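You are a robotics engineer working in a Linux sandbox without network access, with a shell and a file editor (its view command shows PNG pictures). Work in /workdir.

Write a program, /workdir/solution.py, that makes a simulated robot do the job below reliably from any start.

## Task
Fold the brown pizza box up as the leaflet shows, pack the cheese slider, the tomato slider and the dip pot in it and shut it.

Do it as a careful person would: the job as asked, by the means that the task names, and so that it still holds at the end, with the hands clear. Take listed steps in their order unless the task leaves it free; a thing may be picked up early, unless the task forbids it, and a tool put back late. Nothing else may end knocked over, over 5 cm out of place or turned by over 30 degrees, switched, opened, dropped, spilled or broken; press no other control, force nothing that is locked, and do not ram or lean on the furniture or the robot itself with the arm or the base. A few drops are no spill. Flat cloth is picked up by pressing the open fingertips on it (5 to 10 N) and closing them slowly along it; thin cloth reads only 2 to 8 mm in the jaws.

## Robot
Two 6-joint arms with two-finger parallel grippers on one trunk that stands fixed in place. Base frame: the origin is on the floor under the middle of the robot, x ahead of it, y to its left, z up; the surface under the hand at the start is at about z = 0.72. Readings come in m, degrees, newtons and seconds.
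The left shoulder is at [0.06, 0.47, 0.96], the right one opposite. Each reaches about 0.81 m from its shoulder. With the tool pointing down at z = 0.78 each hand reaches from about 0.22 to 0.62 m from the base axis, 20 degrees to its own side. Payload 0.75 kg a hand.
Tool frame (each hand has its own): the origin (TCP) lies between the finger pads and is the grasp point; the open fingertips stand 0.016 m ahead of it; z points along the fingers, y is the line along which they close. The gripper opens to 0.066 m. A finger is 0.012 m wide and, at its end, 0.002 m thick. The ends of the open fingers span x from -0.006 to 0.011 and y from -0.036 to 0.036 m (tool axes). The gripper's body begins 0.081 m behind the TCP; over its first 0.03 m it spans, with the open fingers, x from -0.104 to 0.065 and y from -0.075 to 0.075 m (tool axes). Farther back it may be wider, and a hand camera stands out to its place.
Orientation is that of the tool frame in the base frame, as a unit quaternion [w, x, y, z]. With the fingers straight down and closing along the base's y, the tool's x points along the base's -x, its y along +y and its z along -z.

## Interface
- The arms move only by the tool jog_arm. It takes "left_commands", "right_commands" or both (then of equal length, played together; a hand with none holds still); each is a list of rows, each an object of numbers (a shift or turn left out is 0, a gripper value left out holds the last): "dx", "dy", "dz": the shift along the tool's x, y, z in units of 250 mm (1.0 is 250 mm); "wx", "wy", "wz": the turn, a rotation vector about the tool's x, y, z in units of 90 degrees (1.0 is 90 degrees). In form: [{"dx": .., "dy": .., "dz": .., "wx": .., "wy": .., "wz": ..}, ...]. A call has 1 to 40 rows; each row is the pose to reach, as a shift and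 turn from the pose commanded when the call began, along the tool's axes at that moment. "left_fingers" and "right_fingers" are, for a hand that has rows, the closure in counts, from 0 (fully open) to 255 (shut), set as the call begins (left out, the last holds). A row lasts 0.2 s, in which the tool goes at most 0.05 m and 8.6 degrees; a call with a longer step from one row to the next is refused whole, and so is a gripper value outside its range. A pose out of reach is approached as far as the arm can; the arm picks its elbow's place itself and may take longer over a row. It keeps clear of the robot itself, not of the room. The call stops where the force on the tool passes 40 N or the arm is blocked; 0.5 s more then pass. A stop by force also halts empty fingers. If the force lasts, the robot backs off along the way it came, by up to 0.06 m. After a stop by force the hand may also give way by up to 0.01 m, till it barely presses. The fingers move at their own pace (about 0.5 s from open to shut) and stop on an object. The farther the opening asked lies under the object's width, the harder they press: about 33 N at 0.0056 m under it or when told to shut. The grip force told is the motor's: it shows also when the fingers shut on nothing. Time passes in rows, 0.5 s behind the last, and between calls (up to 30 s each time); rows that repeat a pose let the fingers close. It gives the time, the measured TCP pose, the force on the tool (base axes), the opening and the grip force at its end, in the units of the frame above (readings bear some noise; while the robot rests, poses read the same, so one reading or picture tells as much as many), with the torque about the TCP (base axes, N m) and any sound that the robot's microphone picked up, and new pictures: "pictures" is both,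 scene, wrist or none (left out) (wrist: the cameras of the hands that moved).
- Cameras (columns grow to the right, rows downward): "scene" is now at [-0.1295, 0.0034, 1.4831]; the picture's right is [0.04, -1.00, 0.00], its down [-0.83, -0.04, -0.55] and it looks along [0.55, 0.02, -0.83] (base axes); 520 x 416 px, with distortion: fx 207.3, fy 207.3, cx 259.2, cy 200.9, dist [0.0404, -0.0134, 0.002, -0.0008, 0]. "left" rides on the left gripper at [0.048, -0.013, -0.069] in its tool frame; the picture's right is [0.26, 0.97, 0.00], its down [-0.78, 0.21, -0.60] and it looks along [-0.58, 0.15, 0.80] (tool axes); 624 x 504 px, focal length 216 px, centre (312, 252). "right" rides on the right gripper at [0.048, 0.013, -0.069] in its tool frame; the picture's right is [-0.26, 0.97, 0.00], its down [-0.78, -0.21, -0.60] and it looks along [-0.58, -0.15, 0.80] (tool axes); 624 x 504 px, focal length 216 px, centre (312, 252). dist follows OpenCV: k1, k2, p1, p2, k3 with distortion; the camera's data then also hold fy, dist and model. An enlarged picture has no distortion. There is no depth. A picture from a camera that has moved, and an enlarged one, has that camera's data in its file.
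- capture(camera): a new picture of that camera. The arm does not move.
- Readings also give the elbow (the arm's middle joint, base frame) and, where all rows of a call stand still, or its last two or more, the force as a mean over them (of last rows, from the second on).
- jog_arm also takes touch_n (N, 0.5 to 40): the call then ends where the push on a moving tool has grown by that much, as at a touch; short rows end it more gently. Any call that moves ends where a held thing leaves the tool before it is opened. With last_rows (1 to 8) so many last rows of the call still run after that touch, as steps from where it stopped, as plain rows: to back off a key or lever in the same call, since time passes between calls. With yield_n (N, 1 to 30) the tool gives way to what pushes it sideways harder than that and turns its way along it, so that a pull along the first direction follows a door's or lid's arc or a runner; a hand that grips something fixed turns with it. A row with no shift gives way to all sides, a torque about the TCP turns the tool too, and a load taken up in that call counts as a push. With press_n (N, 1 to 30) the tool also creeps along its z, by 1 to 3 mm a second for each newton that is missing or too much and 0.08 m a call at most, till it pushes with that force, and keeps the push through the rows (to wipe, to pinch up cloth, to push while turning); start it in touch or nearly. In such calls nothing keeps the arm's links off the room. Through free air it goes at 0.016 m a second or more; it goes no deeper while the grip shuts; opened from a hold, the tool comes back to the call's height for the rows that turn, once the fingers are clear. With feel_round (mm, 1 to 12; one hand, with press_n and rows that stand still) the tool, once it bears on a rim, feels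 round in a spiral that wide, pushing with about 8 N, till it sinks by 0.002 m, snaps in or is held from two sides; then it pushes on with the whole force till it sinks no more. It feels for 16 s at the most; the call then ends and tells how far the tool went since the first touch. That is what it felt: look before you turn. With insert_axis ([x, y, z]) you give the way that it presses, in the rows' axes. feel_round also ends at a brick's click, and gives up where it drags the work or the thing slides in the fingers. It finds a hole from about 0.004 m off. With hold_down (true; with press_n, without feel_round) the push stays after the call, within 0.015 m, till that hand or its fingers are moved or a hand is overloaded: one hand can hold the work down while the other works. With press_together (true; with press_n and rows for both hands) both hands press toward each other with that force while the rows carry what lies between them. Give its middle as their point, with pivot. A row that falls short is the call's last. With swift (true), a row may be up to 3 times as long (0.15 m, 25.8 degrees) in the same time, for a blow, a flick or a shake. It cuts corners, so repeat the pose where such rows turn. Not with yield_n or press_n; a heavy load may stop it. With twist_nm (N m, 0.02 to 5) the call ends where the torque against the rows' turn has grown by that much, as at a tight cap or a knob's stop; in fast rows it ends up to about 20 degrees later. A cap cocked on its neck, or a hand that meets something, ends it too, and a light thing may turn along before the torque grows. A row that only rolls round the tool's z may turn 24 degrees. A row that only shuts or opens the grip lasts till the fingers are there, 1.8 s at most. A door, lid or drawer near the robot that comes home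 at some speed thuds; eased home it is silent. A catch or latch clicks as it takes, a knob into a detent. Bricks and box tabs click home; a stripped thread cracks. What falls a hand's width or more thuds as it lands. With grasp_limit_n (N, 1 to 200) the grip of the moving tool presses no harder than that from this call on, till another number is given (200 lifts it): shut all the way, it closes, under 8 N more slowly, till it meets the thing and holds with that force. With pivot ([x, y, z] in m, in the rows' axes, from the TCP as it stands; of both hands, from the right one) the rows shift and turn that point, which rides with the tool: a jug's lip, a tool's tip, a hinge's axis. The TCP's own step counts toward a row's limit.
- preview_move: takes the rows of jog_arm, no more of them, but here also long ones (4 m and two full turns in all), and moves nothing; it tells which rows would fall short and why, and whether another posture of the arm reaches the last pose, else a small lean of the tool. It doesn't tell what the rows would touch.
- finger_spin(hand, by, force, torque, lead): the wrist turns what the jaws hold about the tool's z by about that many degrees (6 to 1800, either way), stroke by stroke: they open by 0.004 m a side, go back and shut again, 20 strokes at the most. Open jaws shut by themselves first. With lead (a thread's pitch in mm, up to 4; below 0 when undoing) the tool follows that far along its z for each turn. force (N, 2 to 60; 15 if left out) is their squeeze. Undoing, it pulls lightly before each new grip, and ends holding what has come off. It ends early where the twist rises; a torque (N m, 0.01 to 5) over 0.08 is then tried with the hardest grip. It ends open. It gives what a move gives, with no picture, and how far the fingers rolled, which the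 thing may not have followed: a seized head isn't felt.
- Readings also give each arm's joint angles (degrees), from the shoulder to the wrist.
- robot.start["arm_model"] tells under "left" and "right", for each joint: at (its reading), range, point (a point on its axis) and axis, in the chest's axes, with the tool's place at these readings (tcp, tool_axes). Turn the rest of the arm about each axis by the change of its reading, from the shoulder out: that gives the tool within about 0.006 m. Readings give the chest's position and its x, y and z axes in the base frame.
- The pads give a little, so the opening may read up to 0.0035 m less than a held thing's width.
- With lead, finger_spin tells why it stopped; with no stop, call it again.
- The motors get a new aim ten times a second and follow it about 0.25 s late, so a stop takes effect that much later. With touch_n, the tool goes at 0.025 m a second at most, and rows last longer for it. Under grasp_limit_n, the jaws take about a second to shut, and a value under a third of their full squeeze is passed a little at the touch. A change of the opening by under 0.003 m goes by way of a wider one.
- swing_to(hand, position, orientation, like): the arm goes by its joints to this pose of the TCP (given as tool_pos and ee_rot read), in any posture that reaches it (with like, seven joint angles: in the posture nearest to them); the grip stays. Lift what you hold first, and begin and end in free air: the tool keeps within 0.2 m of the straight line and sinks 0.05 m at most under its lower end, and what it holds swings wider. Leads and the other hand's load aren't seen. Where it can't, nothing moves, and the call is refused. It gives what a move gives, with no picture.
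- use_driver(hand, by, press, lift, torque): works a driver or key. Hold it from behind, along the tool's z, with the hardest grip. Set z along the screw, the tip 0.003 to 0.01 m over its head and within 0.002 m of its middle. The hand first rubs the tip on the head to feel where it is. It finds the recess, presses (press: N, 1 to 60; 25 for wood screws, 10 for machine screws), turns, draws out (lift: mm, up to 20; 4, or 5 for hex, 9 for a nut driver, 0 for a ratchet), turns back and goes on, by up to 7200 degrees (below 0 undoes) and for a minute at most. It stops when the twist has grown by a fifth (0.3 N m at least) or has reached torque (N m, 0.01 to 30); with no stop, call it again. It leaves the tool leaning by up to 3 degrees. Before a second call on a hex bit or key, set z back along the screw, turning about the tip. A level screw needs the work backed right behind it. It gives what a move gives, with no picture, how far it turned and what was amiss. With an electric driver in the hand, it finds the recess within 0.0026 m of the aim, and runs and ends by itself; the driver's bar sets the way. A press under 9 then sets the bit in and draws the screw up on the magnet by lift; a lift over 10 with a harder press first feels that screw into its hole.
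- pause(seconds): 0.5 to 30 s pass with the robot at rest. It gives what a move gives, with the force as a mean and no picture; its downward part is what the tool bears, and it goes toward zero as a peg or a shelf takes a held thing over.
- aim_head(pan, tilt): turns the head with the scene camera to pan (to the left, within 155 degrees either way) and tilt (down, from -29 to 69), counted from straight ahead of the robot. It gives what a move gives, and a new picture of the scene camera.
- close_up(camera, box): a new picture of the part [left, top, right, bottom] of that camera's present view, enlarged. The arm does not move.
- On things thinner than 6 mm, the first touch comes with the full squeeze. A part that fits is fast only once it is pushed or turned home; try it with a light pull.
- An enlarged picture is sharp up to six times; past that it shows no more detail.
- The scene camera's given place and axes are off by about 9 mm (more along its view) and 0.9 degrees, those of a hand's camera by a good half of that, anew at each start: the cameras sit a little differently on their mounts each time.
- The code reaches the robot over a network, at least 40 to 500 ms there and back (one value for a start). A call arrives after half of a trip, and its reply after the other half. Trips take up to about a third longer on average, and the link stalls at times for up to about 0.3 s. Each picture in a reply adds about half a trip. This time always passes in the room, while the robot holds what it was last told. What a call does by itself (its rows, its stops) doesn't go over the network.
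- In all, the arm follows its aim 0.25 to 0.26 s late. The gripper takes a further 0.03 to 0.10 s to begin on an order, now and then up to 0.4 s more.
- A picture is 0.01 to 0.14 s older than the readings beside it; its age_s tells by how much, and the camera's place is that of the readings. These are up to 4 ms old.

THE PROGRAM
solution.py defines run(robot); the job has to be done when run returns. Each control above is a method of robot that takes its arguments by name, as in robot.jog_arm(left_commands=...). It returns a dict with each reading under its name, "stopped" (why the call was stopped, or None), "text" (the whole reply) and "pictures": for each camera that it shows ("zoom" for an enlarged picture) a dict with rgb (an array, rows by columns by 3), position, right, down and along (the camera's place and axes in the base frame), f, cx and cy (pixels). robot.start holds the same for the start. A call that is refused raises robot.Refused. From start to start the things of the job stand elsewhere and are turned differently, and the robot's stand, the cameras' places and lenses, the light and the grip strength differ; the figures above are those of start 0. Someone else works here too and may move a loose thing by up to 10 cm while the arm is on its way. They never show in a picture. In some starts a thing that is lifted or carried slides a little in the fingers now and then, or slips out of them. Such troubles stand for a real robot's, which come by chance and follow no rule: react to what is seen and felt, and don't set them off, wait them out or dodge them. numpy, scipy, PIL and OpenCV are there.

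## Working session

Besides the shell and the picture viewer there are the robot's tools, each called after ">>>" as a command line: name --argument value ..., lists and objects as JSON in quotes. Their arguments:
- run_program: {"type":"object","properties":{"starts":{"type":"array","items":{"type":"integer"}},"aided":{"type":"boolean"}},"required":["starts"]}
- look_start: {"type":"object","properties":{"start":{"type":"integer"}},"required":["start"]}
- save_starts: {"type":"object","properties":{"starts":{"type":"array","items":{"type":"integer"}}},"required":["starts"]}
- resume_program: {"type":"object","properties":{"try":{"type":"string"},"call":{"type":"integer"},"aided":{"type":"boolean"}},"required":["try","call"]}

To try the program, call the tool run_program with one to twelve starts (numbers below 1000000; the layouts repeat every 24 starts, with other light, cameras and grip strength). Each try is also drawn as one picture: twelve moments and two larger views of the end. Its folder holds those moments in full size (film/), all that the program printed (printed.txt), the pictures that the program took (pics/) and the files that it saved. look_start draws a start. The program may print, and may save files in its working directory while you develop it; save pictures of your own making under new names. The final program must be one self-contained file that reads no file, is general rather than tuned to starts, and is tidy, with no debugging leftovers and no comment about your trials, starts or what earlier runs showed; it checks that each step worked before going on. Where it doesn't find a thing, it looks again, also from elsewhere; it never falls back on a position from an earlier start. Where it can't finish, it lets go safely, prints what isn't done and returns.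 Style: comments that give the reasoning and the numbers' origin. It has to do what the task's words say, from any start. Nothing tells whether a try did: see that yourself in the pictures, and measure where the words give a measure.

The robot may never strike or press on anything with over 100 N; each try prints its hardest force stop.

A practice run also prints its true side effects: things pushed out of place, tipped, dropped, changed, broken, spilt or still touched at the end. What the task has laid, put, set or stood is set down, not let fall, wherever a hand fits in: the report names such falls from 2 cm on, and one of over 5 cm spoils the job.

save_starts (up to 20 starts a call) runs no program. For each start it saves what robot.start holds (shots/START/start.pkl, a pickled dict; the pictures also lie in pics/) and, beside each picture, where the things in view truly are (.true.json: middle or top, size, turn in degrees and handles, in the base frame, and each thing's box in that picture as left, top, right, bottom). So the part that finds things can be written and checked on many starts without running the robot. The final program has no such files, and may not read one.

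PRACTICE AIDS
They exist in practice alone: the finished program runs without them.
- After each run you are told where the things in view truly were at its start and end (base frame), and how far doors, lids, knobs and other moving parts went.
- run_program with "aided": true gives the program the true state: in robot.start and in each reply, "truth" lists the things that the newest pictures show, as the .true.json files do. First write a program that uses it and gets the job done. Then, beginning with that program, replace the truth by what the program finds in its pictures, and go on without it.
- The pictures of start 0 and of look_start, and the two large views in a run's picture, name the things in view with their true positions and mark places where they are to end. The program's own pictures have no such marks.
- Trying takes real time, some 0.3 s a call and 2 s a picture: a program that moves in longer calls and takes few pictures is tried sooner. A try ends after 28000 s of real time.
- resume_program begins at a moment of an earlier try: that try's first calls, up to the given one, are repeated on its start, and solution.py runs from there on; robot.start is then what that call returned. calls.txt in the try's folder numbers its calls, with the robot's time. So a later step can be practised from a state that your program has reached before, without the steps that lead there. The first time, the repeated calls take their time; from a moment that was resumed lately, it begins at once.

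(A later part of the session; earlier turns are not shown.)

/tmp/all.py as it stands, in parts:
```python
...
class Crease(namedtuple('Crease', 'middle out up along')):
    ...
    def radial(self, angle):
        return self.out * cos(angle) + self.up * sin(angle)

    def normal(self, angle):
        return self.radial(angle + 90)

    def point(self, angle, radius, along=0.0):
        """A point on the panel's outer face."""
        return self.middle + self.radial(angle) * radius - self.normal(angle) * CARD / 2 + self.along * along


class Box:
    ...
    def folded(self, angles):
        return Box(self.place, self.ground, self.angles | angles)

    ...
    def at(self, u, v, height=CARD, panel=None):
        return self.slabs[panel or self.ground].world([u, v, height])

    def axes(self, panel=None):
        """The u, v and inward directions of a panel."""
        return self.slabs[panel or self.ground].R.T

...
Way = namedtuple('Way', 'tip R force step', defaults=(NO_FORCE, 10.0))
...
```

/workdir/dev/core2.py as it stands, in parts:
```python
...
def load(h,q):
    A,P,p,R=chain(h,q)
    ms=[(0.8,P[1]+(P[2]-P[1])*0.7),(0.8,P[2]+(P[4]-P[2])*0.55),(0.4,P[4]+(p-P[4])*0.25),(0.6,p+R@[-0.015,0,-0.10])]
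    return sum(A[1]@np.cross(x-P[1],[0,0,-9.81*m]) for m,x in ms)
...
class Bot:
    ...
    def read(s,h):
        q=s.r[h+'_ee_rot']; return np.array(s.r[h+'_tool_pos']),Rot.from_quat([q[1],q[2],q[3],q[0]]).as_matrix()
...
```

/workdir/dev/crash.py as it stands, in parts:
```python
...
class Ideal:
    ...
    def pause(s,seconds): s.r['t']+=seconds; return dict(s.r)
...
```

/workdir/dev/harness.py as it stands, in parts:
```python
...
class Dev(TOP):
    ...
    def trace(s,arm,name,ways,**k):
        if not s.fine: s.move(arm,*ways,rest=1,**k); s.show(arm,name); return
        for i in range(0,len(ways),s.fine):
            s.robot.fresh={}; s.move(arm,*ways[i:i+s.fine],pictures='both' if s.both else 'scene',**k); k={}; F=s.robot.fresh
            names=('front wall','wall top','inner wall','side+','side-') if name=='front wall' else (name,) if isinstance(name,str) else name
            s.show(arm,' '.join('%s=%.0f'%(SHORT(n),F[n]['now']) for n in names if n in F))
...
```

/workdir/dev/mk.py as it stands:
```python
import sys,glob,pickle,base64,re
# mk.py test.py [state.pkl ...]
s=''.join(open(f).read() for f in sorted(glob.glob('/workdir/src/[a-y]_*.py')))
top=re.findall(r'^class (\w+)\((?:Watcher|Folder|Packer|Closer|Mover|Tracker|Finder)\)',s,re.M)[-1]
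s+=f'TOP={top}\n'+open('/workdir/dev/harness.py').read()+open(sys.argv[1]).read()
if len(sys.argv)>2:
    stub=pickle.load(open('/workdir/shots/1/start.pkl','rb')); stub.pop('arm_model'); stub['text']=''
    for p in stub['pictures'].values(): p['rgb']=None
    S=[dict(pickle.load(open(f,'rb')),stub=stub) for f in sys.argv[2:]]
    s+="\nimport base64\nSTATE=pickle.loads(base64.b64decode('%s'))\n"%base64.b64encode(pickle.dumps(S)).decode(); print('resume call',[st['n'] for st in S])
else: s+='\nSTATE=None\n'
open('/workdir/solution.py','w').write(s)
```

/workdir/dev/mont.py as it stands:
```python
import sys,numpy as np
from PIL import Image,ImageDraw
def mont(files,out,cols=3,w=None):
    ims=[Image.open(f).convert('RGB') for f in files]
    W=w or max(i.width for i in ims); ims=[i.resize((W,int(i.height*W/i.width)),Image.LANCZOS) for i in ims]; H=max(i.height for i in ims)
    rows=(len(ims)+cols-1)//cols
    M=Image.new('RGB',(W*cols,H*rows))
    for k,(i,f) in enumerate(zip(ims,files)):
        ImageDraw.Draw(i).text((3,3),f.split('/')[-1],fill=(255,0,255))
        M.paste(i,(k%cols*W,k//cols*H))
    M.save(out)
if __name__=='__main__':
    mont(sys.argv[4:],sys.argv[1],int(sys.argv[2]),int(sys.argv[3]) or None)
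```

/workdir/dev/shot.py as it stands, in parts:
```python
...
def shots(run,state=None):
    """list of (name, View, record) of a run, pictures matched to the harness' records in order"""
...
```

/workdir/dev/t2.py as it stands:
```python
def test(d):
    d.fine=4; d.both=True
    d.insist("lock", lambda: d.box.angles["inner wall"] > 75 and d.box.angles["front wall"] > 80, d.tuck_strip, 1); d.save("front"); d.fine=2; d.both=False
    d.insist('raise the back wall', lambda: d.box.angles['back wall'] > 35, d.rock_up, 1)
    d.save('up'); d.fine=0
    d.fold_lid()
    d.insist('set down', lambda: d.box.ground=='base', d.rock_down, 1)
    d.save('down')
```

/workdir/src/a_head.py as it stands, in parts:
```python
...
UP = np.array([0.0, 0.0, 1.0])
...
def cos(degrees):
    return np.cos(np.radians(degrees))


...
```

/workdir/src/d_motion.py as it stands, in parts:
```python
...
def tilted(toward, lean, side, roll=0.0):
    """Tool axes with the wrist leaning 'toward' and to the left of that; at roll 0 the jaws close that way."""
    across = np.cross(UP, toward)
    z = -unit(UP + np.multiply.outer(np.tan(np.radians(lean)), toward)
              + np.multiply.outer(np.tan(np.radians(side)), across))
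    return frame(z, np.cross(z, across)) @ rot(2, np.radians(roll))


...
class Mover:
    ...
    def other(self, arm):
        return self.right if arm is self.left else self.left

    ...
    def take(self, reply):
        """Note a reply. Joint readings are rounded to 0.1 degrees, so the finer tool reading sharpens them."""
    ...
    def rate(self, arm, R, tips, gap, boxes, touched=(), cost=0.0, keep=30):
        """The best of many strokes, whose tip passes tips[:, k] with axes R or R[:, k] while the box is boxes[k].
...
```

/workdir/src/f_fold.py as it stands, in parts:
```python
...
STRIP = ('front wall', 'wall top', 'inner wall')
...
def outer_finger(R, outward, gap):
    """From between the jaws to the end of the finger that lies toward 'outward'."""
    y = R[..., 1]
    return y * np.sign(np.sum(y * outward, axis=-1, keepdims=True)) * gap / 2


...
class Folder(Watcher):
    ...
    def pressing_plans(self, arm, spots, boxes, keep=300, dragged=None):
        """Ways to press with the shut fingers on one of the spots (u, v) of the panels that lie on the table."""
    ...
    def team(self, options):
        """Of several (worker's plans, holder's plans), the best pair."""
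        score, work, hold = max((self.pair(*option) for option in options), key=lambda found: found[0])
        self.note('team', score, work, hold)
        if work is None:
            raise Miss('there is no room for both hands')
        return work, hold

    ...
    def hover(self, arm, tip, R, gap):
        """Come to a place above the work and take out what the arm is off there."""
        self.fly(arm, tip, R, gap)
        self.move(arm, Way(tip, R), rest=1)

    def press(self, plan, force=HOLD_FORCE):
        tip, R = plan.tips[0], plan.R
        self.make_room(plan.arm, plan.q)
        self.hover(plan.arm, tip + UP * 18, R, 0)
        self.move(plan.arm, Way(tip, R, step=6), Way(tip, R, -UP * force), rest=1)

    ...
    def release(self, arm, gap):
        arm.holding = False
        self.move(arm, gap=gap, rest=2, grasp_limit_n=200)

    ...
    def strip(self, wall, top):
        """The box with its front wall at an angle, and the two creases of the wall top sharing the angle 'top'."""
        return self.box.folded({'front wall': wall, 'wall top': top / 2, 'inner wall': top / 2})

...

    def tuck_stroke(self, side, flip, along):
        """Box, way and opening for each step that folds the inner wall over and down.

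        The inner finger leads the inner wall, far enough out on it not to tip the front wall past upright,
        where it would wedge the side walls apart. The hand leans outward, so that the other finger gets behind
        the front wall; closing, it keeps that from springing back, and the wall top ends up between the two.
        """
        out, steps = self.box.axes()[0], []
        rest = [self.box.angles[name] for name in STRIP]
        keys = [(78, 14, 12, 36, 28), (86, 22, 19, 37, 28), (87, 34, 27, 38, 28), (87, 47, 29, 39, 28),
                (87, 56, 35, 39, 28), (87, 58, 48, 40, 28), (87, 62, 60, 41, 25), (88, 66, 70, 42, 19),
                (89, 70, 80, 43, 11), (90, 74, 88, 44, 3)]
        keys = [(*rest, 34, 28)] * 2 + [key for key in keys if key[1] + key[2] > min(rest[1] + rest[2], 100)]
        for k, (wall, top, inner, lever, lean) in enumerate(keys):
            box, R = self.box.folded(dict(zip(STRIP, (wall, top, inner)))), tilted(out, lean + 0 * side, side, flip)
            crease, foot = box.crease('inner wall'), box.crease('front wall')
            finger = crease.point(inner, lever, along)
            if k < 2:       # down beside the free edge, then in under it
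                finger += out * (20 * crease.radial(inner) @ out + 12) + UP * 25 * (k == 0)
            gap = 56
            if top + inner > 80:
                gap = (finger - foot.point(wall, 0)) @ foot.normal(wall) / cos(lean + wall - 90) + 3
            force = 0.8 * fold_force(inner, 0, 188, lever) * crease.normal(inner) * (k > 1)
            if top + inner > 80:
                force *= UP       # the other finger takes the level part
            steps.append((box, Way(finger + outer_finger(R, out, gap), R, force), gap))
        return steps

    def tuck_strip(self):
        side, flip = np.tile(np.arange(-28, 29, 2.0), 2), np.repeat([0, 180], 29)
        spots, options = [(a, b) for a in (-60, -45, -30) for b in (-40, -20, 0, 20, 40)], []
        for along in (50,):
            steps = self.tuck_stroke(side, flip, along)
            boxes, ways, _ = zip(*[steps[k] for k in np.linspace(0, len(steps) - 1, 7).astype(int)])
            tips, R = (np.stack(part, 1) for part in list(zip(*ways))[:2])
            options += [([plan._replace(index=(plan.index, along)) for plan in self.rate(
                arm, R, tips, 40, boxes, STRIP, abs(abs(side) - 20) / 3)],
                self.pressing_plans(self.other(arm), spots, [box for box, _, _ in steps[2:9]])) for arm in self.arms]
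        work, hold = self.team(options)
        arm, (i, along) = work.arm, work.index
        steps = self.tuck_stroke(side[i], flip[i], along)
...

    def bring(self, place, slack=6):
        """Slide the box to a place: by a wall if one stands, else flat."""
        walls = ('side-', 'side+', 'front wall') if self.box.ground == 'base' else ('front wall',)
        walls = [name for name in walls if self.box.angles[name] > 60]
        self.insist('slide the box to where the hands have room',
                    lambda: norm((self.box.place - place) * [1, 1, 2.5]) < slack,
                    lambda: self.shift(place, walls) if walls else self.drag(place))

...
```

```bash
cd /workdir; for r in 039 042 043; do echo == $r; cut -c1-130 runs/${r}_start20/log.txt | grep -v "^ *\(File\|~\|\^\)" | head -40; done; ls runs/044_start20/pics | head -50
```

```text
== 039
221 team 73 apart 30: l 21 at [177 15] z [-0 -37] | r 23 at [-40 -20] z [11 26]
227   FW=51 WT=13 IW=12 S+=83 S-=86 l tip [170 17 70] err [-6 2 -1] ff [0 0 0] F [0 0 1] gap 50.0 grip 0.2
228   FW=88 WT=14 IW=13 S+=83 S-=86 l tip [104 19 80] err [-12 4 -4] ff [-2 0 -1] F [2 7 1] gap 49.8 grip 0.0
229   FW=91 WT=22 IW=19 S+=83 S-=86 l tip [93 19 75] err [-6 4 -3] ff [-2 -0 -1] F [4 9 2] gap 49.7 grip 0.1
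230   FW=91 WT=30 IW=25 S+=83 S-=86 l tip [87 18 70] err [-5 3 -3] ff [-2 -0 -2] F [5 10 4] gap 49.7 grip 0.0
231   FW=91 WT=35 IW=28 S+=83 S-=86 l tip [83 18 65] err [-5 3 -0] ff [-1 -0 -3] F [5 9 5] gap 49.8 grip 0.1
232   FW=91 WT=47 IW=29 S+=83 S-=86 l tip [79 16 60] err [-5 1 2] ff [-1 0 -3] F [1 6 5] gap 45.1 grip 0.3
233   FW=91 WT=59 IW=32 S+=84 S-=86 l tip [77 16 52] err [-4 1 3] ff [0 -0 -3] F [2 10 8] gap 45.4 grip 1.2
234   FW=91 WT=56 IW=46 S+=84 S-=85 l tip [76 14 47] err [-3 -1 6] ff [1 -0 -4] F [2 10 8] gap 44.1 grip 1.7
235   FW=91 WT=58 IW=64 S+=86 S-=86 l tip [77 13 39] err [-1 -2 4] ff [2 -0 -3] F [1 6 6] gap 40.7 grip 1.5
236   FW=90 WT=61 IW=75 S+=86 S-=86 l tip [80 12 35] err [0 -3 5] ff [3 -0 -3] F [0 5 6] gap 36.4 grip 1.7
237   FW=88 WT=64 IW=84 S+=87 S-=87 l tip [81 12 33] err [0 -3 5] ff [4 0 -2] F [0 8 6] gap 30.0 grip 1.6
238   FW=88 WT=64 IW=92 S+=87 S-=87 l tip [83 12 31] err [0 -3 5] ff [4 -0 -2] F [0 7 7] gap 25.8 grip 1.4
239   FW=89 WT=65 IW=98 S+=87 S-=87 l tip [84 12 31] err [-1 -3 6] ff [5 0 -1] F [-1 6 4] gap 21.7 grip 2.5
240   FW=90 WT=64 IW=108 S+=88 S-=88 l tip [85 17 31] err [-3 2 -5] ff [0 0 0] F [-5 -12 0] gap 13.4 grip 2.7
241   FW=90 WT=64 IW=116 S+=88 S-=88 l tip [87 18 32] err [-2 3 -4] ff [0 0 0] F [-5 -10 -1] gap 8.5 grip 13.6
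242   FW=90 WT=63 IW=116 S+=88 S-=88 l tip [86 18 31] err [-2 3 -1] ff [0 0 -8] F [3 11 10] gap 8.5 grip 14.3
243   FW=90 WT=63 IW=116 S+=88 S-=88 l tip [87 17 30] err [-2 2 4] ff [0 0 -14] F [1 8 19] gap 8.7 grip 13.7
244   FW=90 WT=64 IW=116 S+=88 S-=88 l tip [86 16 26] err [-2 1 6] ff [0 0 -18] F [-0 5 19] gap 8.8 grip 13.9
245   FW=90 WT=63 IW=116 S+=88 S-=88 l tip [86 16 26] err [-2 1 4] ff [0 0 0] F [1 5 0] gap 8.5 grip 13.5
245 team none
246 Traceback (most recent call last):
    try: test(d)
    d.insist("lock", lambda: d.box.angles["inner wall"] > 75 and d.box.angles["front wall"] > 80, d.tuck_strip, 1); d.save("front"
    attempt()
    self.seat_tabs(arm, along, steps[-1][1].R)
    self.hover(other, plan.tips[0] + UP * 18, plan.R, 0)
AttributeError: 'NoneType' object has no attribute 'tips'

246 END t=540
== 042
221 team 88 apart 30: l 28 at [177 50] z [-0 -41] | r 30 at [-60 20] z [-12 19]
227   FW=51 WT=13 IW=12 S+=83 S-=86 l tip [174 51 66] err [-3 1 -2] ff [0 0 0] F [-0 -0 1] gap 50.0 grip 0.0
228   FW=84 WT=14 IW=13 S+=83 S-=86 l tip [111 51 83] err [-8 1 1] ff [-1 -0 -0] F [2 1 -2] gap 49.8 grip 0.0
229   FW=91 WT=22 IW=20 S+=83 S-=86 l tip [92 51 76] err [-3 1 -2] ff [-2 0 -1] F [3 7 4] gap 49.8 grip 0.0
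230   FW=91 WT=33 IW=28 S+=83 S-=86 l tip [84 51 68] err [-1 1 -1] ff [-1 -0 -2] F [4 7 4] gap 49.8 grip 0.1
231   FW=91 WT=48 IW=29 S+=83 S-=86 l tip [79 51 59] err [-0 1 -1] ff [-1 -0 -2] F [3 9 6] gap 50.0 grip 0.2
232   FW=91 WT=58 IW=31 S+=84 S-=85 l tip [76 50 52] err [-1 0 1] ff [0 0 -3] F [2 8 7] gap 47.2 grip 0.9
233   FW=91 WT=61 IW=34 S+=85 S-=85 l tip [73 48 49] err [-4 -2 5] ff [0 0 -4] F [1 5 9] gap 45.8 grip 0.9
234   FW=91 WT=61 IW=40 S+=85 S-=85 l tip [73 48 47] err [-5 -2 9] ff [0 0 -4] F [1 5 11] gap 42.6 grip 3.9
235 | stopped in row 1 (left hand): the held thing left the tool; the commanded pose is now the measured one
235   FW=90 WT=71 IW=48 S+=87 S-=87 l tip [77 47 41] err [-4 -3 7] ff [0 0 -4] F [-2 -0 2] gap 38.4 grip 0.8
236 | stopped in row 2 (left hand): the held thing left the tool; the commanded pose is now the measured one
236   FW=87 WT=80 IW=48 S+=88 S-=88 l tip [79 47 40] err [-4 -3 8] ff [0 0 -3] F [-1 -1 2] gap 32.3 grip 1.4
237 | stopped in row 3 (left hand): the held thing left the tool; the commanded pose is now the measured one
237   FW=88 WT=86 IW=53 S+=89 S-=89 l tip [82 47 39] err [-4 -3 8] ff [0 0 -2] F [-0 1 2] gap 25.9 grip 1.9
238 | stopped in row 3 (left hand): the held thing left the tool; the commanded pose is now the measured one
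238   FW=88 WT=87 IW=54 S+=89 S-=89 l tip [82 46 39] err [-5 -4 9] ff [0 0 -1] F [-3 -3 0] gap 29.7 grip 1.1
239   FW=89 WT=94 IW=67 S+=90 S-=90 l tip [86 46 40] err [-2 -4 12] ff [0 0 0] F [0 4 6] gap 15.5 grip 11.7
240   FW=89 WT=94 IW=67 S+=90 S-=90 l tip [86 46 40] err [-2 -4 12] ff [0 0 0] F [1 4 7] gap 15.5 grip 13.7
240 team 61 apart -80: r 31 at [86 -60] z [-1 48] | r 31 at [86 -60] z [-1 48]
244   FW=89 WT=94 IW=67 S+=90 S-=90 r tip [85 -60 61] err [-1 0 1] ff [0 0 0] F [-1 1 2] gap 0.0 grip 17.0
245   FW=89 WT=94 IW=67 S+=90 S-=90 r tip [85 -61 59] err [-1 -0 -1] ff [0 0 -6] F [2 1 4] gap 0.0 grip 17.2
246   FW=89 WT=94 IW=67 S+=90 S-=90 r tip [85 -61 59] err [-1 -0 -1] ff [0 0 -12] F [1 0 9] gap 0.0 grip 17.2
247   FW=89 WT=94 IW=67 S+=90 S-=90 r tip [85 -61 58] err [-1 -0 -2] ff [0 0 -18] F [-0 1 13] gap 0.0 grip 17.2
248   FW=89 WT=94 IW=67 S+=90 S-=90 r tip [85 -61 58] err [-1 -1 -2] ff [0 0 -24] F [0 0 20] gap 0.0 grip 17.0
249   FW=89 WT=94 IW=67 S+=90 S-=90 r tip [84 -61 59] err [-2 -0 -1] ff [0 0 0] F [-1 1 0] gap 0.0 grip 17.3
255    T look [ 323.1 -173.6   46.7]  BE+=86 BE-=87 FE+=89 FE-=89 FW=59 IW=38 S+=88 S-=88 WT=58
255 Traceback (most recent call last):
    try: test(d)
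    d.insist("lock", lambda: d.box.angles["inner wall"] > 75 and d.box.angles["front wall"] > 80, d.tuck_strip, 1); d.save("front"
    raise GiveUp(f'could not {what}')
<run_path>.GiveUp: could not lock

255 END t=550
== 043
221 team 88 apart 30: l 28 at [177 50] z [-0 -41] | r 30 at [-60 20] z [-12 19]
227   FW=51 WT=13 IW=12 S+=83 S-=86 l tip [172 51 67] err [-5 1 -0] ff [0 0 0] F [-0 -2 1] gap 50.0 grip 0.0
228   FW=84 WT=14 IW=13 S+=83 S-=86 l tip [110 51 84] err [-9 1 1] ff [-1 -0 -0] F [2 1 -2] gap 49.8 grip 0.0
229   FW=91 WT=23 IW=20 S+=83 S-=86 l tip [91 51 77] err [-4 1 -1] ff [-2 0 -1] F [3 7 4] gap 49.8 grip 0.0
230   FW=91 WT=33 IW=28 S+=83 S-=86 l tip [83 51 68] err [-1 1 -0] ff [-1 -0 -2] F [4 7 4] gap 49.8 grip 0.1
231   FW=91 WT=46 IW=29 S+=83 S-=86 l tip [78 51 60] err [-1 1 0] ff [-1 -0 -2] F [3 7 6] gap 50.0 grip 0.2
232   FW=91 WT=56 IW=30 S+=83 S-=86 l tip [75 50 54] err [-2 -0 2] ff [0 0 -3] F [2 7 7] gap 47.3 grip 1.1
233   FW=91 WT=61 IW=34 S+=85 S-=85 l tip [73 49 49] err [-4 -1 5] ff [0 0 -4] F [2 6 9] gap 45.8 grip 1.1
234   FW=91 WT=61 IW=44 S+=86 S-=85 l tip [74 48 46] err [-5 -2 7] ff [0 0 -4] F [1 5 9] gap 41.4 grip 3.1
235 | stopped in row 1 (left hand): the held thing left the tool; the commanded pose is now the measured one
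235   FW=90 WT=66 IW=51 S+=87 S-=87 l tip [76 48 43] err [-4 -2 9] ff [0 0 -4] F [-1 -0 2] gap 35.8 grip 1.6
236 | stopped in row 2 (left hand): the held thing left the tool; the commanded pose is now the measured one
236   FW=87 WT=74 IW=54 S+=88 S-=88 l tip [80 47 42] err [-3 -3 10] ff [0 0 -3] F [-1 1 0] gap 30.5 grip 4.8
237 | stopped in row 3 (left hand): the held thing left the tool; the commanded pose is now the measured one
237   FW=88 WT=82 IW=64 S+=89 S-=89 l tip [82 47 38] err [-3 -3 7] ff [0 0 -2] F [-2 -3 4] gap 23.8 grip 2.9
238 | stopped in row 3 (left hand): the held thing left the tool; the commanded pose is now the measured one
238   FW=88 WT=84 IW=67 S+=89 S-=89 l tip [83 48 38] err [-4 -2 8] ff [0 0 -1] F [-1 -3 3] gap 21.8 grip 3.0
239   FW=89 WT=85 IW=80 S+=89 S-=89 l tip [86 48 38] err [-2 -2 10] ff [0 0 0] F [3 9 8] gap 14.1 grip 21.6
240   FW=89 WT=85 IW=80 S+=89 S-=89 l tip [86 48 38] err [-2 -2 10] ff [0 0 0] F [2 3 1] gap 14.6 grip 9.9
240 team 61 apart -80: r 31 at [86 -60] z [-1 48] | r 31 at [86 -60] z [-1 48]
244   FW=89 WT=85 IW=81 S+=89 S-=89 r tip [87 -61 62] err [1 -1 2] ff [0 0 0] F [1 0 1] gap 0.0 grip 16.9
245   FW=89 WT=85 IW=81 S+=89 S-=89 r tip [86 -61 59] err [-0 -0 -1] ff [0 0 -12] F [-1 2 8] gap 0.0 grip 17.5
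246   FW=89 WT=85 IW=81 S+=89 S-=89 r tip [86 -61 59] err [0 -0 -1] ff [0 0 -24] F [-1 2 20] gap 0.0 grip 17.2
247   FW=89 WT=85 IW=81 S+=89 S-=89 l tip [86 47 38] err [-2 -3 10] ff [0 0 0] F [-1 -4 -0] gap 14.1 grip 22.6
253    T look [ 318.3 -173.4   47.4]  BE+=86 BE-=87 FE+=89 FE-=89 FW=52 IW=47 S+=87 S-=88 WT=48
253 Traceback (most recent call last):
    try: test(d)
    d.insist("lock", lambda: d.box.angles["inner wall"] > 75 and d.box.angles["front wall"] > 80, d.tuck_strip, 1); d.save("front"
    raise GiveUp(f'could not {what}')
<run_path>.GiveUp: could not lock

253 END t=549
264_zoom.json
264_zoom.png
270_left.json
270_left.png
270_scene.json
270_scene.png
271_left.json
271_left.png
271_right.json
271_right.png
271_scene.json
271_scene.png
272_left.json
272_left.png
272_right.json
272_right.png
272_scene.json
272_scene.png
273_left.json
273_left.png
273_right.json
273_right.png
273_scene.json
273_scene.png
274_left.json
274_left.png
274_right.json
274_right.png
274_scene.json
274_scene.png
275_left.json
275_left.png
275_right.json
275_right.png
275_scene.json
275_scene.png
276_left.json
276_left.png
276_right.json
276_right.png
276_scene.json
276_scene.png
277_left.json
277_left.png
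277_right.json
277_right.png
277_scene.json
277_scene.png
278_left.json
278_left.png
```

```bash
cd /workdir; for r in 040 041; do echo == $r; cut -c1-130 runs/${r}_start20/log.txt | grep -v "^ *\(File\|~\|\^\)" | head -24; done; python3 dev/mont.py /tmp/m.png 3 1500 runs/044_start20/pics/{275,276,277,278,279,280}_left.png; cat runs/044_start20/calls.txt | sed -n '225,245p' | cut -c1-100
```

```text
== 040
221 team 86 apart 37: l 27 at [177 50] z [-0 -34] | r 30 at [-20 -20] z [4 21]
227   FW=51 WT=13 IW=12 S+=83 S-=86 l tip [170 52 67] err [-7 2 -1] ff [0 0 0] F [0 1 2] gap 50.0 grip 0.1
228   FW=87 WT=14 IW=13 S+=83 S-=86 l tip [106 52 81] err [-10 2 1] ff [-2 0 -0] F [3 5 -0] gap 49.8 grip 0.0
229   FW=91 WT=22 IW=19 S+=83 S-=86 l tip [94 51 74] err [-2 1 7] ff [-2 0 -2] F [9 14 13] gap 49.7 grip 0.1
230   FW=91 WT=22 IW=19 S+=83 S-=86 l tip [95 47 72] err [0 -3 15] ff [-2 -0 -5] F [11 17 20] gap 49.8 grip 0.0
231   FW=90 WT=23 IW=19 S+=83 S-=86 l tip [94 43 69] err [10 -7 14] ff [0 0 -6] F [8 13 18] gap 29.5 grip 1.6
232   FW=90 WT=24 IW=18 S+=83 S-=86 l tip [93 43 69] err [9 -7 21] ff [0 0 -7] F [11 18 25] gap 29.3 grip 1.4
233   FW=90 WT=24 IW=18 S+=83 S-=86 l tip [95 38 66] err [11 -12 23] ff [0 0 -6] F [7 14 22] gap 27.3 grip 2.2
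234   FW=91 WT=19 IW=14 S+=83 S-=85 l tip [100 35 62] err [14 -15 22] ff [0 0 -4] F [4 1 9] gap 23.1 grip 0.2
235   FW=94 WT=19 IW=13 S+=82 S-=80 l tip [98 35 61] err [13 -15 25] ff [0 0 -3] F [8 13 20] gap 23.1 grip 0.1
236   FW=101 WT=14 IW=4 S+=75 S-=73 l tip [91 35 61] err [6 -15 31] ff [0 0 -2] F [7 12 23] gap 23.0 grip 0.0
237   FW=103 WT=12 IW=2 S+=73 S-=72 l tip [87 35 63] err [1 -15 36] ff [0 0 -1] F [7 17 25] gap 18.2 grip 0.1
238   FW=103 WT=10 IW=4 S+=70 S-=70 l tip [86 34 64] err [-2 -16 37] ff [0 0 -1] F [6 14 23] gap 15.4 grip 0.2
239   FW=102 WT=10 IW=5 S+=70 S-=70 l tip [85 35 64] err [-3 -15 36] ff [0 0 0] F [4 7 14] gap 12.0 grip 0.0
240   FW=100 WT=12 IW=8 S+=70 S-=69 l tip [80 34 65] err [-8 -16 37] ff [0 0 0] F [1 1 14] gap 0.0 grip 6.1
240 team 61 apart -80: r 31 at [86 -66] z [-10 55] | r 31 at [86 -66] z [-10 55]
244   FW=100 WT=12 IW=8 S+=70 S-=68 r tip [87 -67 60] err [1 -1 -0] ff [0 0 0] F [-1 0 3] gap 0.0 grip 17.3
245   FW=101 WT=12 IW=8 S+=70 S-=68 r tip [86 -68 56] err [0 -2 -4] ff [0 0 -6] F [-1 1 3] gap 0.0 grip 17.1
246   FW=101 WT=12 IW=8 S+=69 S-=68 r tip [87 -68 55] err [1 -2 -5] ff [0 0 -12] F [-3 1 8] gap 0.0 grip 17.5
247   FW=101 WT=12 IW=8 S+=69 S-=68 r tip [87 -68 55] err [1 -2 -5] ff [0 0 -18] F [3 -1 14] gap 0.0 grip 16.7
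248   FW=101 WT=12 IW=8 S+=69 S-=68 r tip [87 -68 55] err [1 -3 -5] ff [0 0 -24] F [-2 1 20] gap 0.0 grip 16.7
249   FW=101 WT=12 IW=8 S+=69 S-=68 r tip [86 -66 57] err [-0 -1 -3] ff [0 0 0] F [-3 2 0] gap 0.0 grip 17.4
251 | left hand out of reach, approached as far as the arm can: row 1 (row 1: the arm can't take that pose from this posture; shor
251 miss lock the left hand fell short
== 041
221 team 86 apart 31: l 26 at [177 50] z [-0 -44] | r 30 at [-60 20] z [-12 19]
227   FW=51 WT=13 IW=12 S+=83 S-=86 l tip [172 51 67] err [-5 1 -1] ff [0 0 0] F [-0 -1 1] gap 50.0 grip 0.0
228   FW=86 WT=14 IW=13 S+=83 S-=86 l tip [107 53 79] err [-8 3 -1] ff [-2 0 -0] F [2 3 -1] gap 49.8 grip 0.0
229   FW=91 WT=32 IW=27 S+=83 S-=86 l tip [88 52 67] err [-8 2 -0] ff [-2 0 -2] F [3 7 5] gap 49.8 grip 0.0
230   FW=91 WT=46 IW=29 S+=83 S-=86 l tip [84 52 58] err [-11 2 1] ff [-2 -0 -5] F [2 4 6] gap 50.4 grip 0.9
231   FW=91 WT=57 IW=29 S+=83 S-=86 l tip [79 52 58] err [-6 2 3] ff [0 0 -6] F [2 9 11] gap 30.1 grip 3.3
232   FW=91 WT=62 IW=30 S+=85 S-=86 l tip [78 52 54] err [-6 2 6] ff [0 0 -7] F [2 10 15] gap 30.4 grip 4.5
233   FW=91 WT=62 IW=35 S+=85 S-=86 l tip [78 51 53] err [-7 1 10] ff [0 0 -6] F [3 14 18] gap 30.0 grip 7.9
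234 | stopped in row 1 (left hand): the held thing left the tool; the commanded pose is now the measured one
234 miss lock stopped in row 1 (left hand): the held thing left the tool; the commanded pose is now the measured one
235 | stopped in row 4 (left hand): the held thing left the tool; the commanded pose is now the measured one
235 eback (most recent call last):
    try: test(d)
    d.insist("lock", lambda: d.box.angles["inner wall"] > 75 and d.box.angles["front wall"] > 80, d.tuck_strip, 1); d.save("front"
    self.withdraw()
    self.play(paths)
    try: super().play(paths,gaps,**k)
    raise Miss(self.reply['stopped'])
<run_path>.Miss: stopped in row 4 (left hand): the held thing left the tool; the commanded pose is now the measured one

235 END t=525
225 512.5 s jog_arm
226 513.4 s jog_arm
227 514.6 s jog_arm
228 516.7 s jog_arm
229 518.0 s jog_arm
230 519.0 s jog_arm
231 520.1 s jog_arm
232 521.8 s jog_arm
233 522.9 s jog_arm
234 524.4 s jog_arm
235 525.4 s jog_arm
236 526.8 s jog_arm
237 527.9 s jog_arm
238 529.0 s jog_arm
239 530.0 s jog_arm
240 531.3 s jog_arm
241 532.8 s jog_arm
242 534.3 s jog_arm
243 535.6 s jog_arm
244 537.1 s jog_arm
245 539.0 s jog_arm
```

View /tmp/m.png

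```text
read_image /tmp/m.png failed: ret.returncode=1, ret.stderr=b'convert: the picture is 4500x2422 pixels; each side may be at most 4096\n'
```

```bash
cd /workdir; python3 dev/mont.py /tmp/m.png 3 520 runs/044_start20/pics/{274,275,276,277,278,279}_right.png; grep -n "fold\|truth" -m3 runs/044_start20/calls.txt; python3 - <<'E'
import pickle
S=pickle.load(open('/workdir/runs/044_start20/shots.pkl','rb'))
for t in S[-1]['truth']:
    if 'wall' in t['name'] or 'ear' in t['name']: print(t)
E
```

```text
{'name': 'brown pizza box inner wall', 'centre': [0.436, -0.041, 0.779], 'handles': [[0.424, -0.052, 0.789]], 'moves': 'turns', 'axis': [0.69, -0.72, 0.0], 'pivot': [0.453, -0.025, 0.764], 'now': 70.7, 'shut_open': [90.0, 0.0]}
{'name': 'brown pizza box left front ear', 'centre': [0.467, -0.106, 0.75], 'handles': [[0.451, -0.089, 0.74]], 'moves': 'turns', 'axis': [0.03, -0.03, 1.0], 'pivot': [0.487, -0.127, 0.75], 'now': 88.6, 'shut_open': [90.0, 0.0]}
{'name': 'brown pizza box front wall', 'centre': [0.437, -0.04, 0.74], 'moves': 'turns', 'axis': [0.69, -0.72, 0.0], 'pivot': [0.422, -0.054, 0.722], 'now': 41.2, 'shut_open': [90.0, 0.0]}
{'name': 'brown pizza box wall top', 'centre': [0.452, -0.025, 0.761], 'moves': 'turns', 'axis': [0.69, -0.72, 0.0], 'pivot': [0.452, -0.026, 0.758], 'now': 36.2, 'shut_open': [90.0, 0.0]}
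{'name': 'brown pizza box right front ear', 'centre': [0.372, -0.006, 0.751], 'handles': [[0.388, -0.023, 0.748]], 'moves': 'turns', 'axis': [0.04, -0.04, -1.0], 'pivot': [0.352, 0.014, 0.75], 'now': 88.7, 'shut_open': [90.0, 0.0]}
{'name': 'brown pizza box left back ear', 'centre': [0.338, -0.229, 0.75], 'handles': [[0.321, -0.213, 0.74]], 'moves': 'turns', 'axis': [-0.03, 0.03, -1.0], 'pivot': [0.359, -0.249, 0.75], 'now': 87.4, 'shut_open': [90.0, 0.0]}
{'name': 'brown pizza box right back ear', 'centre': [0.243, -0.13, 0.751], 'handles': [[0.258, -0.147, 0.748]], 'moves': 'turns', 'axis': [-0.04, 0.04, 1.0], 'pivot': [0.224, -0.107, 0.75], 'now': 86.5, 'shut_open': [90.0, 0.0]}
{'name': 'brown pizza box back wall', 'centre': [0.269, -0.2, 0.722], 'moves': 'turns', 'axis': [-0.69, 0.72, 0.0], 'pivot': [0.289, -0.181, 0.722], 'now': 0.0, 'shut_open': [90.0, 0.0]}
```

View /tmp/m.png

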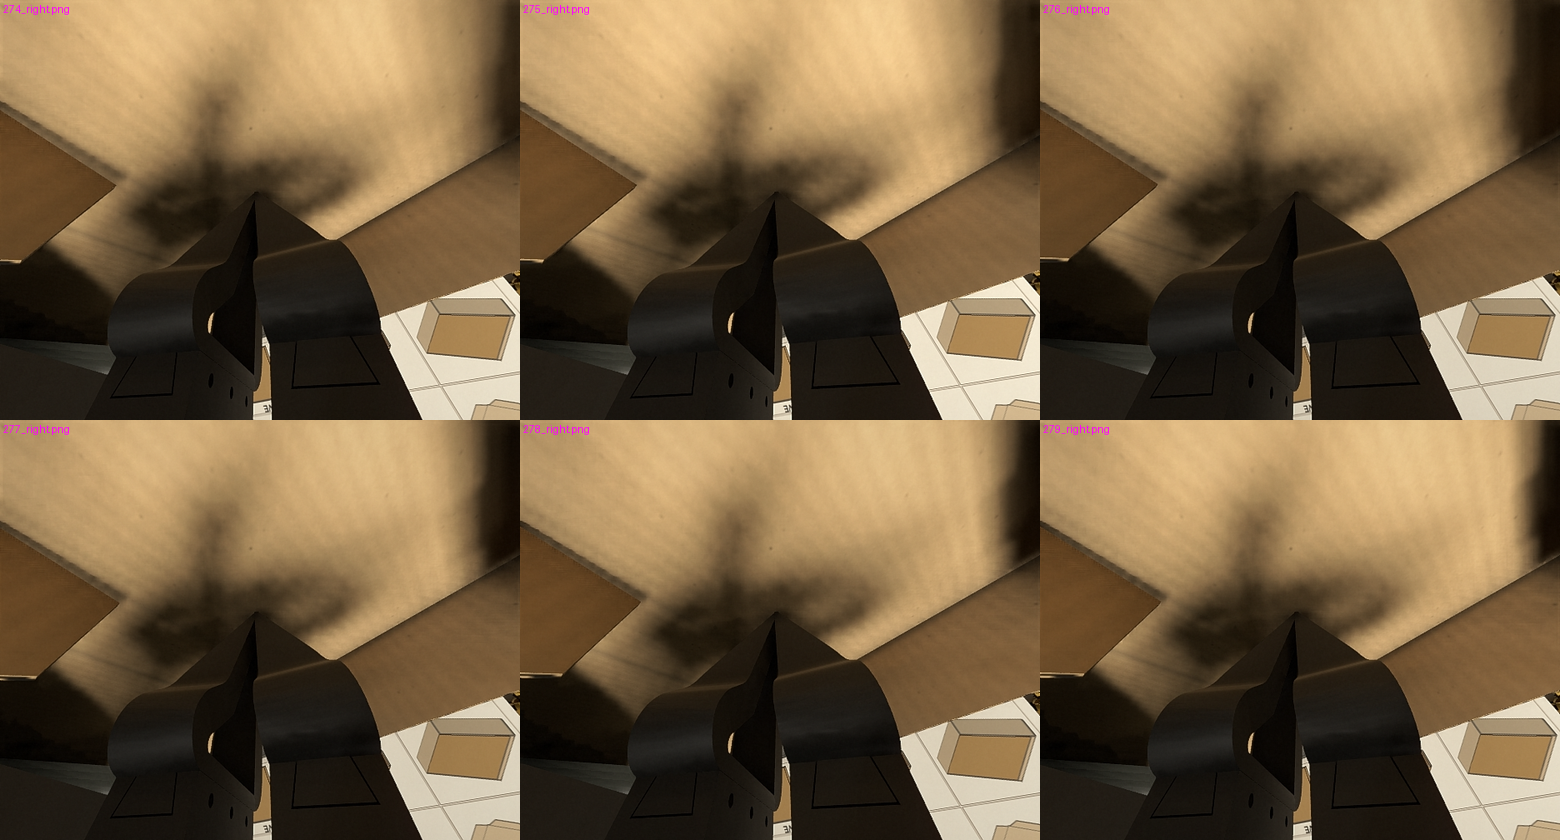

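```bash
cd /workdir; python3 - <<'E'
s=open('src/f_fold.py').read()
a=s.index('    def tuck_stroke('); b=s.index('    def bring(')
new='''    def tuck_stroke(self, side, flip, along):
        """Box, way and opening for each step that folds the wall top over and the inner wall down.

        The inner finger first presses hard just inside the wall top, which bends that alone, then goes out on
        the inner wall and leads it down. The hand leans outward, so that the other finger gets behind the front
        wall; closing, it keeps that from springing back, and the wall top ends up between the two.
        """
        out, steps = self.box.axes()[0], []
        rest = [self.box.angles[name] for name in STRIP]
        # The three angles, how far out on the inner wall the finger is, the hand's lean and its downward push.
        keys = [(78, 14, 12, 11, 28, 0), (86, 22, 19, 11, 28, 2), (88, 36, 27, 10, 28, 6), (88, 58, 30, 10, 28, 12),
                (88, 76, 30, 10, 28, 18), (88, 92, 30, 10, 28, 24), (88, 70, 24, 10, 28, 6), (88, 62, 24, 20, 28, 3),
                (88, 66, 34, 34, 28, 3), (88, 72, 46, 36, 28, 3), (88, 76, 58, 38, 25, 3), (88, 78, 70, 40, 19, 3),
                (89, 78, 82, 43, 11, 3), (90, 76, 94, 46, 3, 3)]
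        keys = [(*rest, 12, 28, 0)] * 2 + keys
        for k, (wall, top, inner, lever, lean, push) in enumerate(keys):
            box, R = self.box.folded(dict(zip(STRIP, (wall, top, inner)))), tilted(out, lean + 0 * side, side, flip)
            crease, foot = box.crease('inner wall'), box.crease('front wall')
            finger = crease.point(inner, lever, along)
            if k < 2:       # down beside the free edge, then in under it
                finger += out * (42 * crease.radial(inner) @ out + 10) + UP * 45 * (k == 0)
            gap = 56
            if k > 1 and inner > 40:
                gap = (finger - foot.point(wall, 0)) @ foot.normal(wall) / cos(lean + wall - 90) + 3
            steps.append((box, Way(finger + outer_finger(R, out, gap), R, -UP * push), gap))
        return steps

    def tuck_strip(self):
        side, flip = np.tile(np.arange(-28, 29, 2.0), 2), np.repeat([0, 180], 29)
        spots, options = [(a, b) for a in (-60, -45, -30) for b in (-40, -20, 0, 20, 40)], []
        for along in (50,):
            steps = self.tuck_stroke(side, flip, along)
            boxes, ways, _ = zip(*[steps[k] for k in np.linspace(0, len(steps) - 1, 7).astype(int)])
            tips, R = (np.stack(part, 1) for part in list(zip(*ways))[:2])
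            options += [([plan._replace(index=(plan.index, along)) for plan in self.rate(
                arm, R, tips, 40, boxes, STRIP, abs(abs(side) - 20) / 3)],
                self.pressing_plans(self.other(arm), spots, [box for box, _, _ in steps[2:13]])) for arm in self.arms]
        work, hold = self.team(options)
        arm, (i, along) = work.arm, work.index
        steps = self.tuck_stroke(side[i], flip[i], along)
        self.press(hold)
        self.hover(arm, *steps[0][1][:2], steps[0][2])
        for _, way, gap in steps[1:]:
            self.trace(arm, 'front wall', [way], gap=gap)
            if way.force[2] < -20:
                self.take(self.robot.pause(seconds=3))
                self.trace(arm, 'front wall', [way], gap=gap)
        self.box, self.heard = self.strip(90, 180), ''
        self.seat_tabs(arm, along, steps[-1][1].R)
        self.release(arm, 30)

    def seat_tabs(self, arm, along, R):
        tip = self.box.at(87.5, along, 12)
        self.trace(arm, 'front wall', [Way(tip, R, -UP * 6)] * 3)
        for gap in (13, 10, 7, 0, 10):
            self.trace(arm, 'front wall', [Way(tip, R, -UP * 3)] * 4, gap=gap)
            if 'click' in self.heard:
                return

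'''
open('src/f_fold.py','w').write(s[:a]+new+s[b:])
E
python3 dev/mk.py dev/t2.py runs/038_start20/state_strip.pkl; N=200 python3 dev/crash.py | head -20
```

```text
resume call [221]
221 team 77 apart 38: l 19 at [178 50] z [-5 -34] | r 28 at [-60 -20] z [2 -15]
227    l tip [172 56 45] err [-6 6 -4] ff [0 0 0] F [-0 1 0] gap 56.0 grip 0.0
228    l tip [121 47 77] err [-6 -3 17] ff [0 0 0] F [-0 1 0] gap 56.0 grip 0.0
229    l tip [108 55 56] err [-5 5 -3] ff [0 0 -2] F [-0 1 0] gap 56.0 grip 0.0
230    l tip [103 59 45] err [-4 9 -10] ff [0 0 -6] F [-0 1 0] gap 56.0 grip 0.0
231    l tip [100 66 30] err [-2 16 -19] ff [0 0 -12] F [-0 1 0] gap 56.0 grip 0.0
232    l tip [101 71 17] err [-1 21 -28] ff [0 0 -18] F [-0 1 0] gap 56.0 grip 0.0
233    l tip [104 78 -1] err [2 28 -41] ff [0 0 -24] F [-0 1 0] gap 56.0 grip 0.0
235    l tip [104 78 -1] err [2 28 -41] ff [0 0 -24] F [-0 1 0] gap 56.0 grip 0.0
236    l tip [99 57 47] err [-3 7 -0] ff [0 0 -6] F [-0 1 0] gap 56.0 grip 0.0
237    l tip [87 52 59] err [-5 2 9] ff [0 0 -3] F [-0 1 0] gap 56.0 grip 0.0
238    l tip [74 56 38] err [-4 6 -5] ff [0 0 -3] F [-0 1 0] gap 56.0 grip 0.0
239    l tip [70 56 28] err [-5 6 -5] ff [0 0 -3] F [-0 1 0] gap 47.9 grip 0.0
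240    l tip [72 57 20] err [-5 7 -5] ff [0 0 -3] F [-0 1 0] gap 42.6 grip 0.0
241    l tip [75 57 16] err [-5 7 -4] ff [0 0 -3] F [-0 1 0] gap 35.0 grip 0.0
242    l tip [78 57 11] err [-5 7 -4] ff [0 0 -3] F [-0 1 0] gap 27.7 grip 0.0
243    l tip [81 57 8] err [-5 7 -4] ff [0 0 -3] F [-0 1 0] gap 20.8 grip 0.0
244    l tip [90 61 0] err [3 11 -12] ff [0 0 -6] F [-0 1 0] gap 20.8 grip 0.0
245    l tip [89 58 4] err [2 8 -8] ff [0 0 -3] F [-0 1 0] gap 13.8 grip 0.0
246    l tip [89 58 4] err [2 8 -8] ff [0 0 -3] F [-0 1 0] gap 11.3 grip 0.0
```

>>> resume_program --try "038_start20" --call 221 --aided true

```text
start 20: the program ran to its end; ended at 549 s after 33 calls; force stops 0; side effects: slider box inner is still touched; slider box right back ear is still touched; picture: runs/045_start20/film.png
truly, at the start (base frame, m): brown pizza box middle [0.327, -0.247, 0.721], turned 114.0 degrees; cheese slider middle [0.594, 0.038, 0.745], turned -45.0 degrees; brown pizza box inside top [0.325, -0.247, 0.723], turned 114.0 degrees; tomato slider middle [0.656, 0.101, 0.745], turned -5.0 degrees; dip pot middle [0.532, -0.024, 0.738], turned -45.0 degrees; brown pizza box front wall middle [0.436, -0.199, 0.721], turned to -0.0 degrees (shut 90.0, open 0.0); brown pizza box wall top middle [0.464, -0.186, 0.721], turned to -0.0 degrees (shut 90.0, open 0.0); brown pizza box right front ear middle [0.384, -0.086, 0.721], turned to -0.0 degrees (shut 90.0, open 0.0); brown pizza box right side middle [0.276, -0.133, 0.721], turned to 0.0 degrees (shut 90.0, open 0.0); brown pizza box inner wall middle [0.492, -0.174, 0.721], turned to -0.0 degrees (shut 90.0, open 0.0); brown pizza box left front ear middle [0.484, -0.313, 0.721], turned to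 -0.0 degrees (shut 90.0, open 0.0); brown pizza box left side middle [0.377, -0.36, 0.721], turned to 0.0 degrees (shut 90.0, open 0.0); brown pizza box back wall middle [0.217, -0.295, 0.721], turned to -0.0 degrees (shut 90.0, open 0.0); brown pizza box left back ear middle [0.269, -0.408, 0.721], turned to 0.0 degrees (shut 90.0, open 0.0); order tray middle [0.594, 0.038, 0.724], turned -45.0 degrees; pizza box leaflet middle [0.449, -0.538, 0.853], turned -141.0 degrees
truly, at the end (base frame, m): brown pizza box middle [0.323, -0.18, 0.721], turned 137.0 degrees; cheese slider middle [0.595, 0.039, 0.745], turned -45.0 degrees; brown pizza box inside top [0.322, -0.182, 0.723], turned 137.0 degrees; tomato slider middle [0.657, 0.101, 0.745], turned -5.0 degrees; dip pot middle [0.533, -0.023, 0.738], turned -45.0 degrees; brown pizza box inner wall middle [0.361, -0.14, 0.8], turned to 12.4 degrees (shut 90.0, open 0.0); brown pizza box wall top middle [0.375, -0.125, 0.778], turned to 18.1 degrees (shut 90.0, open 0.0); brown pizza box right front ear middle [0.3, -0.053, 0.759], turned to 112.7 degrees (shut 90.0, open 0.0); brown pizza box front wall middle [0.381, -0.119, 0.748], turned to 104.3 degrees (shut 90.0, open 0.0); brown pizza box left back ear middle [0.336, -0.316, 0.761], turned to 87.4 degrees (shut 90.0, open 0.0); brown pizza box back wall middle [0.241, -0.267, 0.722], turned to 0.1 degrees (shut 90.0, open 0.0); brown pizza box right side middle [0.236, -0.098, 0.737], turned to 33.9 degrees (shut 90.0, open 0.0); brown pizza box right back ear middle [0.192, -0.169, 0.761], turned to 102.9 degrees (shut 90.0, open 0.0); brown pizza box left side middle [0.409, -0.262, 0.737], turned to 34.5 degrees (shut 90.0, open 0.0); brown pizza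 box left front ear middle [0.451, -0.196, 0.759], turned to 113.0 degrees (shut 90.0, open 0.0); brown pizza box lid middle [0.162, -0.35, 0.722], turned to -0.1 degrees (shut 90.0, open 0.0)
truly, parts that move: brown pizza box front wall turns from 90 (shut) to 0 (open) degrees: -0 at the start, -0 to 137.3 on the way, 104.3 at the end; brown pizza box wall top turns from 90 (shut) to 0 (open) degrees: -0 at the start, -0 to 39.4 on the way, 18.1 at the end; brown pizza box right front ear turns from 90 (shut) to 0 (open) degrees: -0 at the start, -0 to 163.4 on the way, 112.7 at the end; brown pizza box right side turns from 90 (shut) to 0 (open) degrees: 0 at the start, 0 to 82.9 on the way, 33.9 at the end; brown pizza box inner wall turns from 90 (shut) to 0 (open) degrees: -0 at the start, -0 to 12.6 on the way, 12.4 at the end; brown pizza box left front ear turns from 90 (shut) to 0 (open) degrees: -0 at the start, -0 to 162.2 on the way, 113 at the end; brown pizza box left side turns from 90 (shut) to 0 (open) degrees: 0 at the start, 0 to 85.8 on the way, 34.5 at the end; brown pizza box back wall turns from 90 (shut) to 0 (open) degrees: -0 at the start, -0 to 0.2 on the way, 0.1 at the end
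```

```bash
cd /workdir; cut -c1-170 $(ls -d runs/*|tail -1)/log.txt | grep -v "^ *\(File\|~\|\^\)"
```

```text
221 team 77 apart 38: l 19 at [178 50] z [-5 -34] | r 28 at [-60 -20] z [2 -15]
227   FW=51 WT=13 IW=12 S+=83 S-=86 l tip [170 52 49] err [-8 2 0] ff [0 0 0] F [0 0 2] gap 56.0 grip 0.1
228   FW=78 WT=13 IW=13 S+=83 S-=86 l tip [128 49 60] err [2 -1 -0] ff [0 0 0] F [2 1 -3] gap 55.9 grip 0.0
229   FW=88 WT=13 IW=13 S+=83 S-=86 l tip [116 49 59] err [3 -1 -0] ff [0 0 -2] F [2 8 4] gap 55.9 grip 0.0
230   FW=91 WT=16 IW=13 S+=83 S-=86 l tip [115 48 55] err [8 -2 -1] ff [0 0 -6] F [4 8 8] gap 56.0 grip 0.0
231   FW=91 WT=19 IW=13 S+=83 S-=86 l tip [115 48 51] err [12 -2 2] ff [0 0 -12] F [6 5 14] gap 56.4 grip 0.6
232   FW=93 WT=19 IW=13 S+=82 S-=82 l tip [113 47 50] err [11 -3 6] ff [0 0 -18] F [6 8 22] gap 56.8 grip 1.9
233   FW=101 WT=20 IW=13 S+=75 S-=72 l tip [105 47 49] err [3 -3 9] ff [0 0 -24] F [3 4 26] gap 58.0 grip 4.2
235   FW=105 WT=20 IW=13 S+=68 S-=68 l tip [101 47 48] err [-1 -3 8] ff [0 0 -24] F [-0 2 24] gap 58.4 grip 5.2
236   FW=103 WT=16 IW=13 S+=67 S-=66 l tip [103 47 49] err [2 -3 2] ff [0 0 -6] F [0 -5 4] gap 56.3 grip 0.7
237   FW=102 WT=16 IW=13 S+=67 S-=66 l tip [104 48 50] err [12 -2 -1] ff [0 0 -3] F [4 2 0] gap 55.7 grip 0.0
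238   FW=108 WT=22 IW=13 S+=66 S-=66 l tip [96 46 48] err [18 -4 5] ff [0 0 -3] F [11 19 14] gap 55.4 grip 0.0
239   FW=111 WT=27 IW=13 S+=62 S-=62 l tip [90 45 47] err [15 -5 14] ff [0 0 -3] F [11 17 19] gap 48.7 grip 0.4
240   FW=120 WT=31 IW=13 S+=51 S-=51 l tip [79 44 45] err [2 -6 20] ff [0 0 -3] F [8 18 22] gap 43.3 grip 1.3
241   FW=125 WT=31 IW=13 S+=45 S-=44 l tip [72 44 46] err [-7 -6 25] ff [0 0 -3] F [7 16 25] gap 36.0 grip 1.2
242   FW=128 WT=32 IW=13 S+=39 S-=39 l tip [67 44 47] err [-16 -6 31] ff [0 0 -3] F [4 15 26] gap 28.6 grip 1.2
243   FW=130 WT=32 IW=13 S+=35 S-=34 l tip [61 44 48] err [-24 -6 36] ff [0 0 -3] F [4 19 27] gap 21.6 grip 0.3
244   FW=131 WT=39 IW=13 S+=31 S-=29 l tip [60 44 46] err [-27 -6 34] ff [0 0 -6] F [-1 10 25] gap 22.4 grip 2.6
245   FW=132 WT=37 IW=13 S+=29 S-=27 l tip [56 44 46] err [-31 -6 34] ff [0 0 -3] F [-3 6 23] gap 14.7 grip 2.9
246   FW=132 WT=37 IW=13 S+=28 S-=25 l tip [55 44 46] err [-33 -6 34] ff [0 0 -3] F [-3 9 21] gap 12.0 grip 2.8
247   FW=134 WT=36 IW=13 S+=24 S-=23 l tip [52 44 45] err [-35 -6 33] ff [0 0 -3] F [-6 2 21] gap 8.8 grip 4.1
248   FW=134 WT=18 IW=12 S+=21 S-=20 l tip [53 43 45] err [-34 -7 33] ff [0 0 -3] F [-6 2 19] gap 0.0 grip 18.0
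249   FW=135 WT=18 IW=12 S+=19 S-=18 l tip [59 42 43] err [-28 -8 31] ff [0 0 -3] F [-4 3 20] gap 11.3 grip 2.8
254    T look [ 320.7 -180.    46.3]  BE+=103 BE-=87 FE+=113 FE-=113 FW=104 IW=12 S+=34 S-=34 WT=18
254 Traceback (most recent call last):
    try: test(d)
    d.insist("lock", lambda: d.box.angles["inner wall"] > 75 and d.box.angles["front wall"] > 80, d.tuck_strip, 1); d.save("front"); d.fine=2; d.both=False
    raise GiveUp(f'could not {what}')
<run_path>.GiveUp: could not lock

254 END t=548
```

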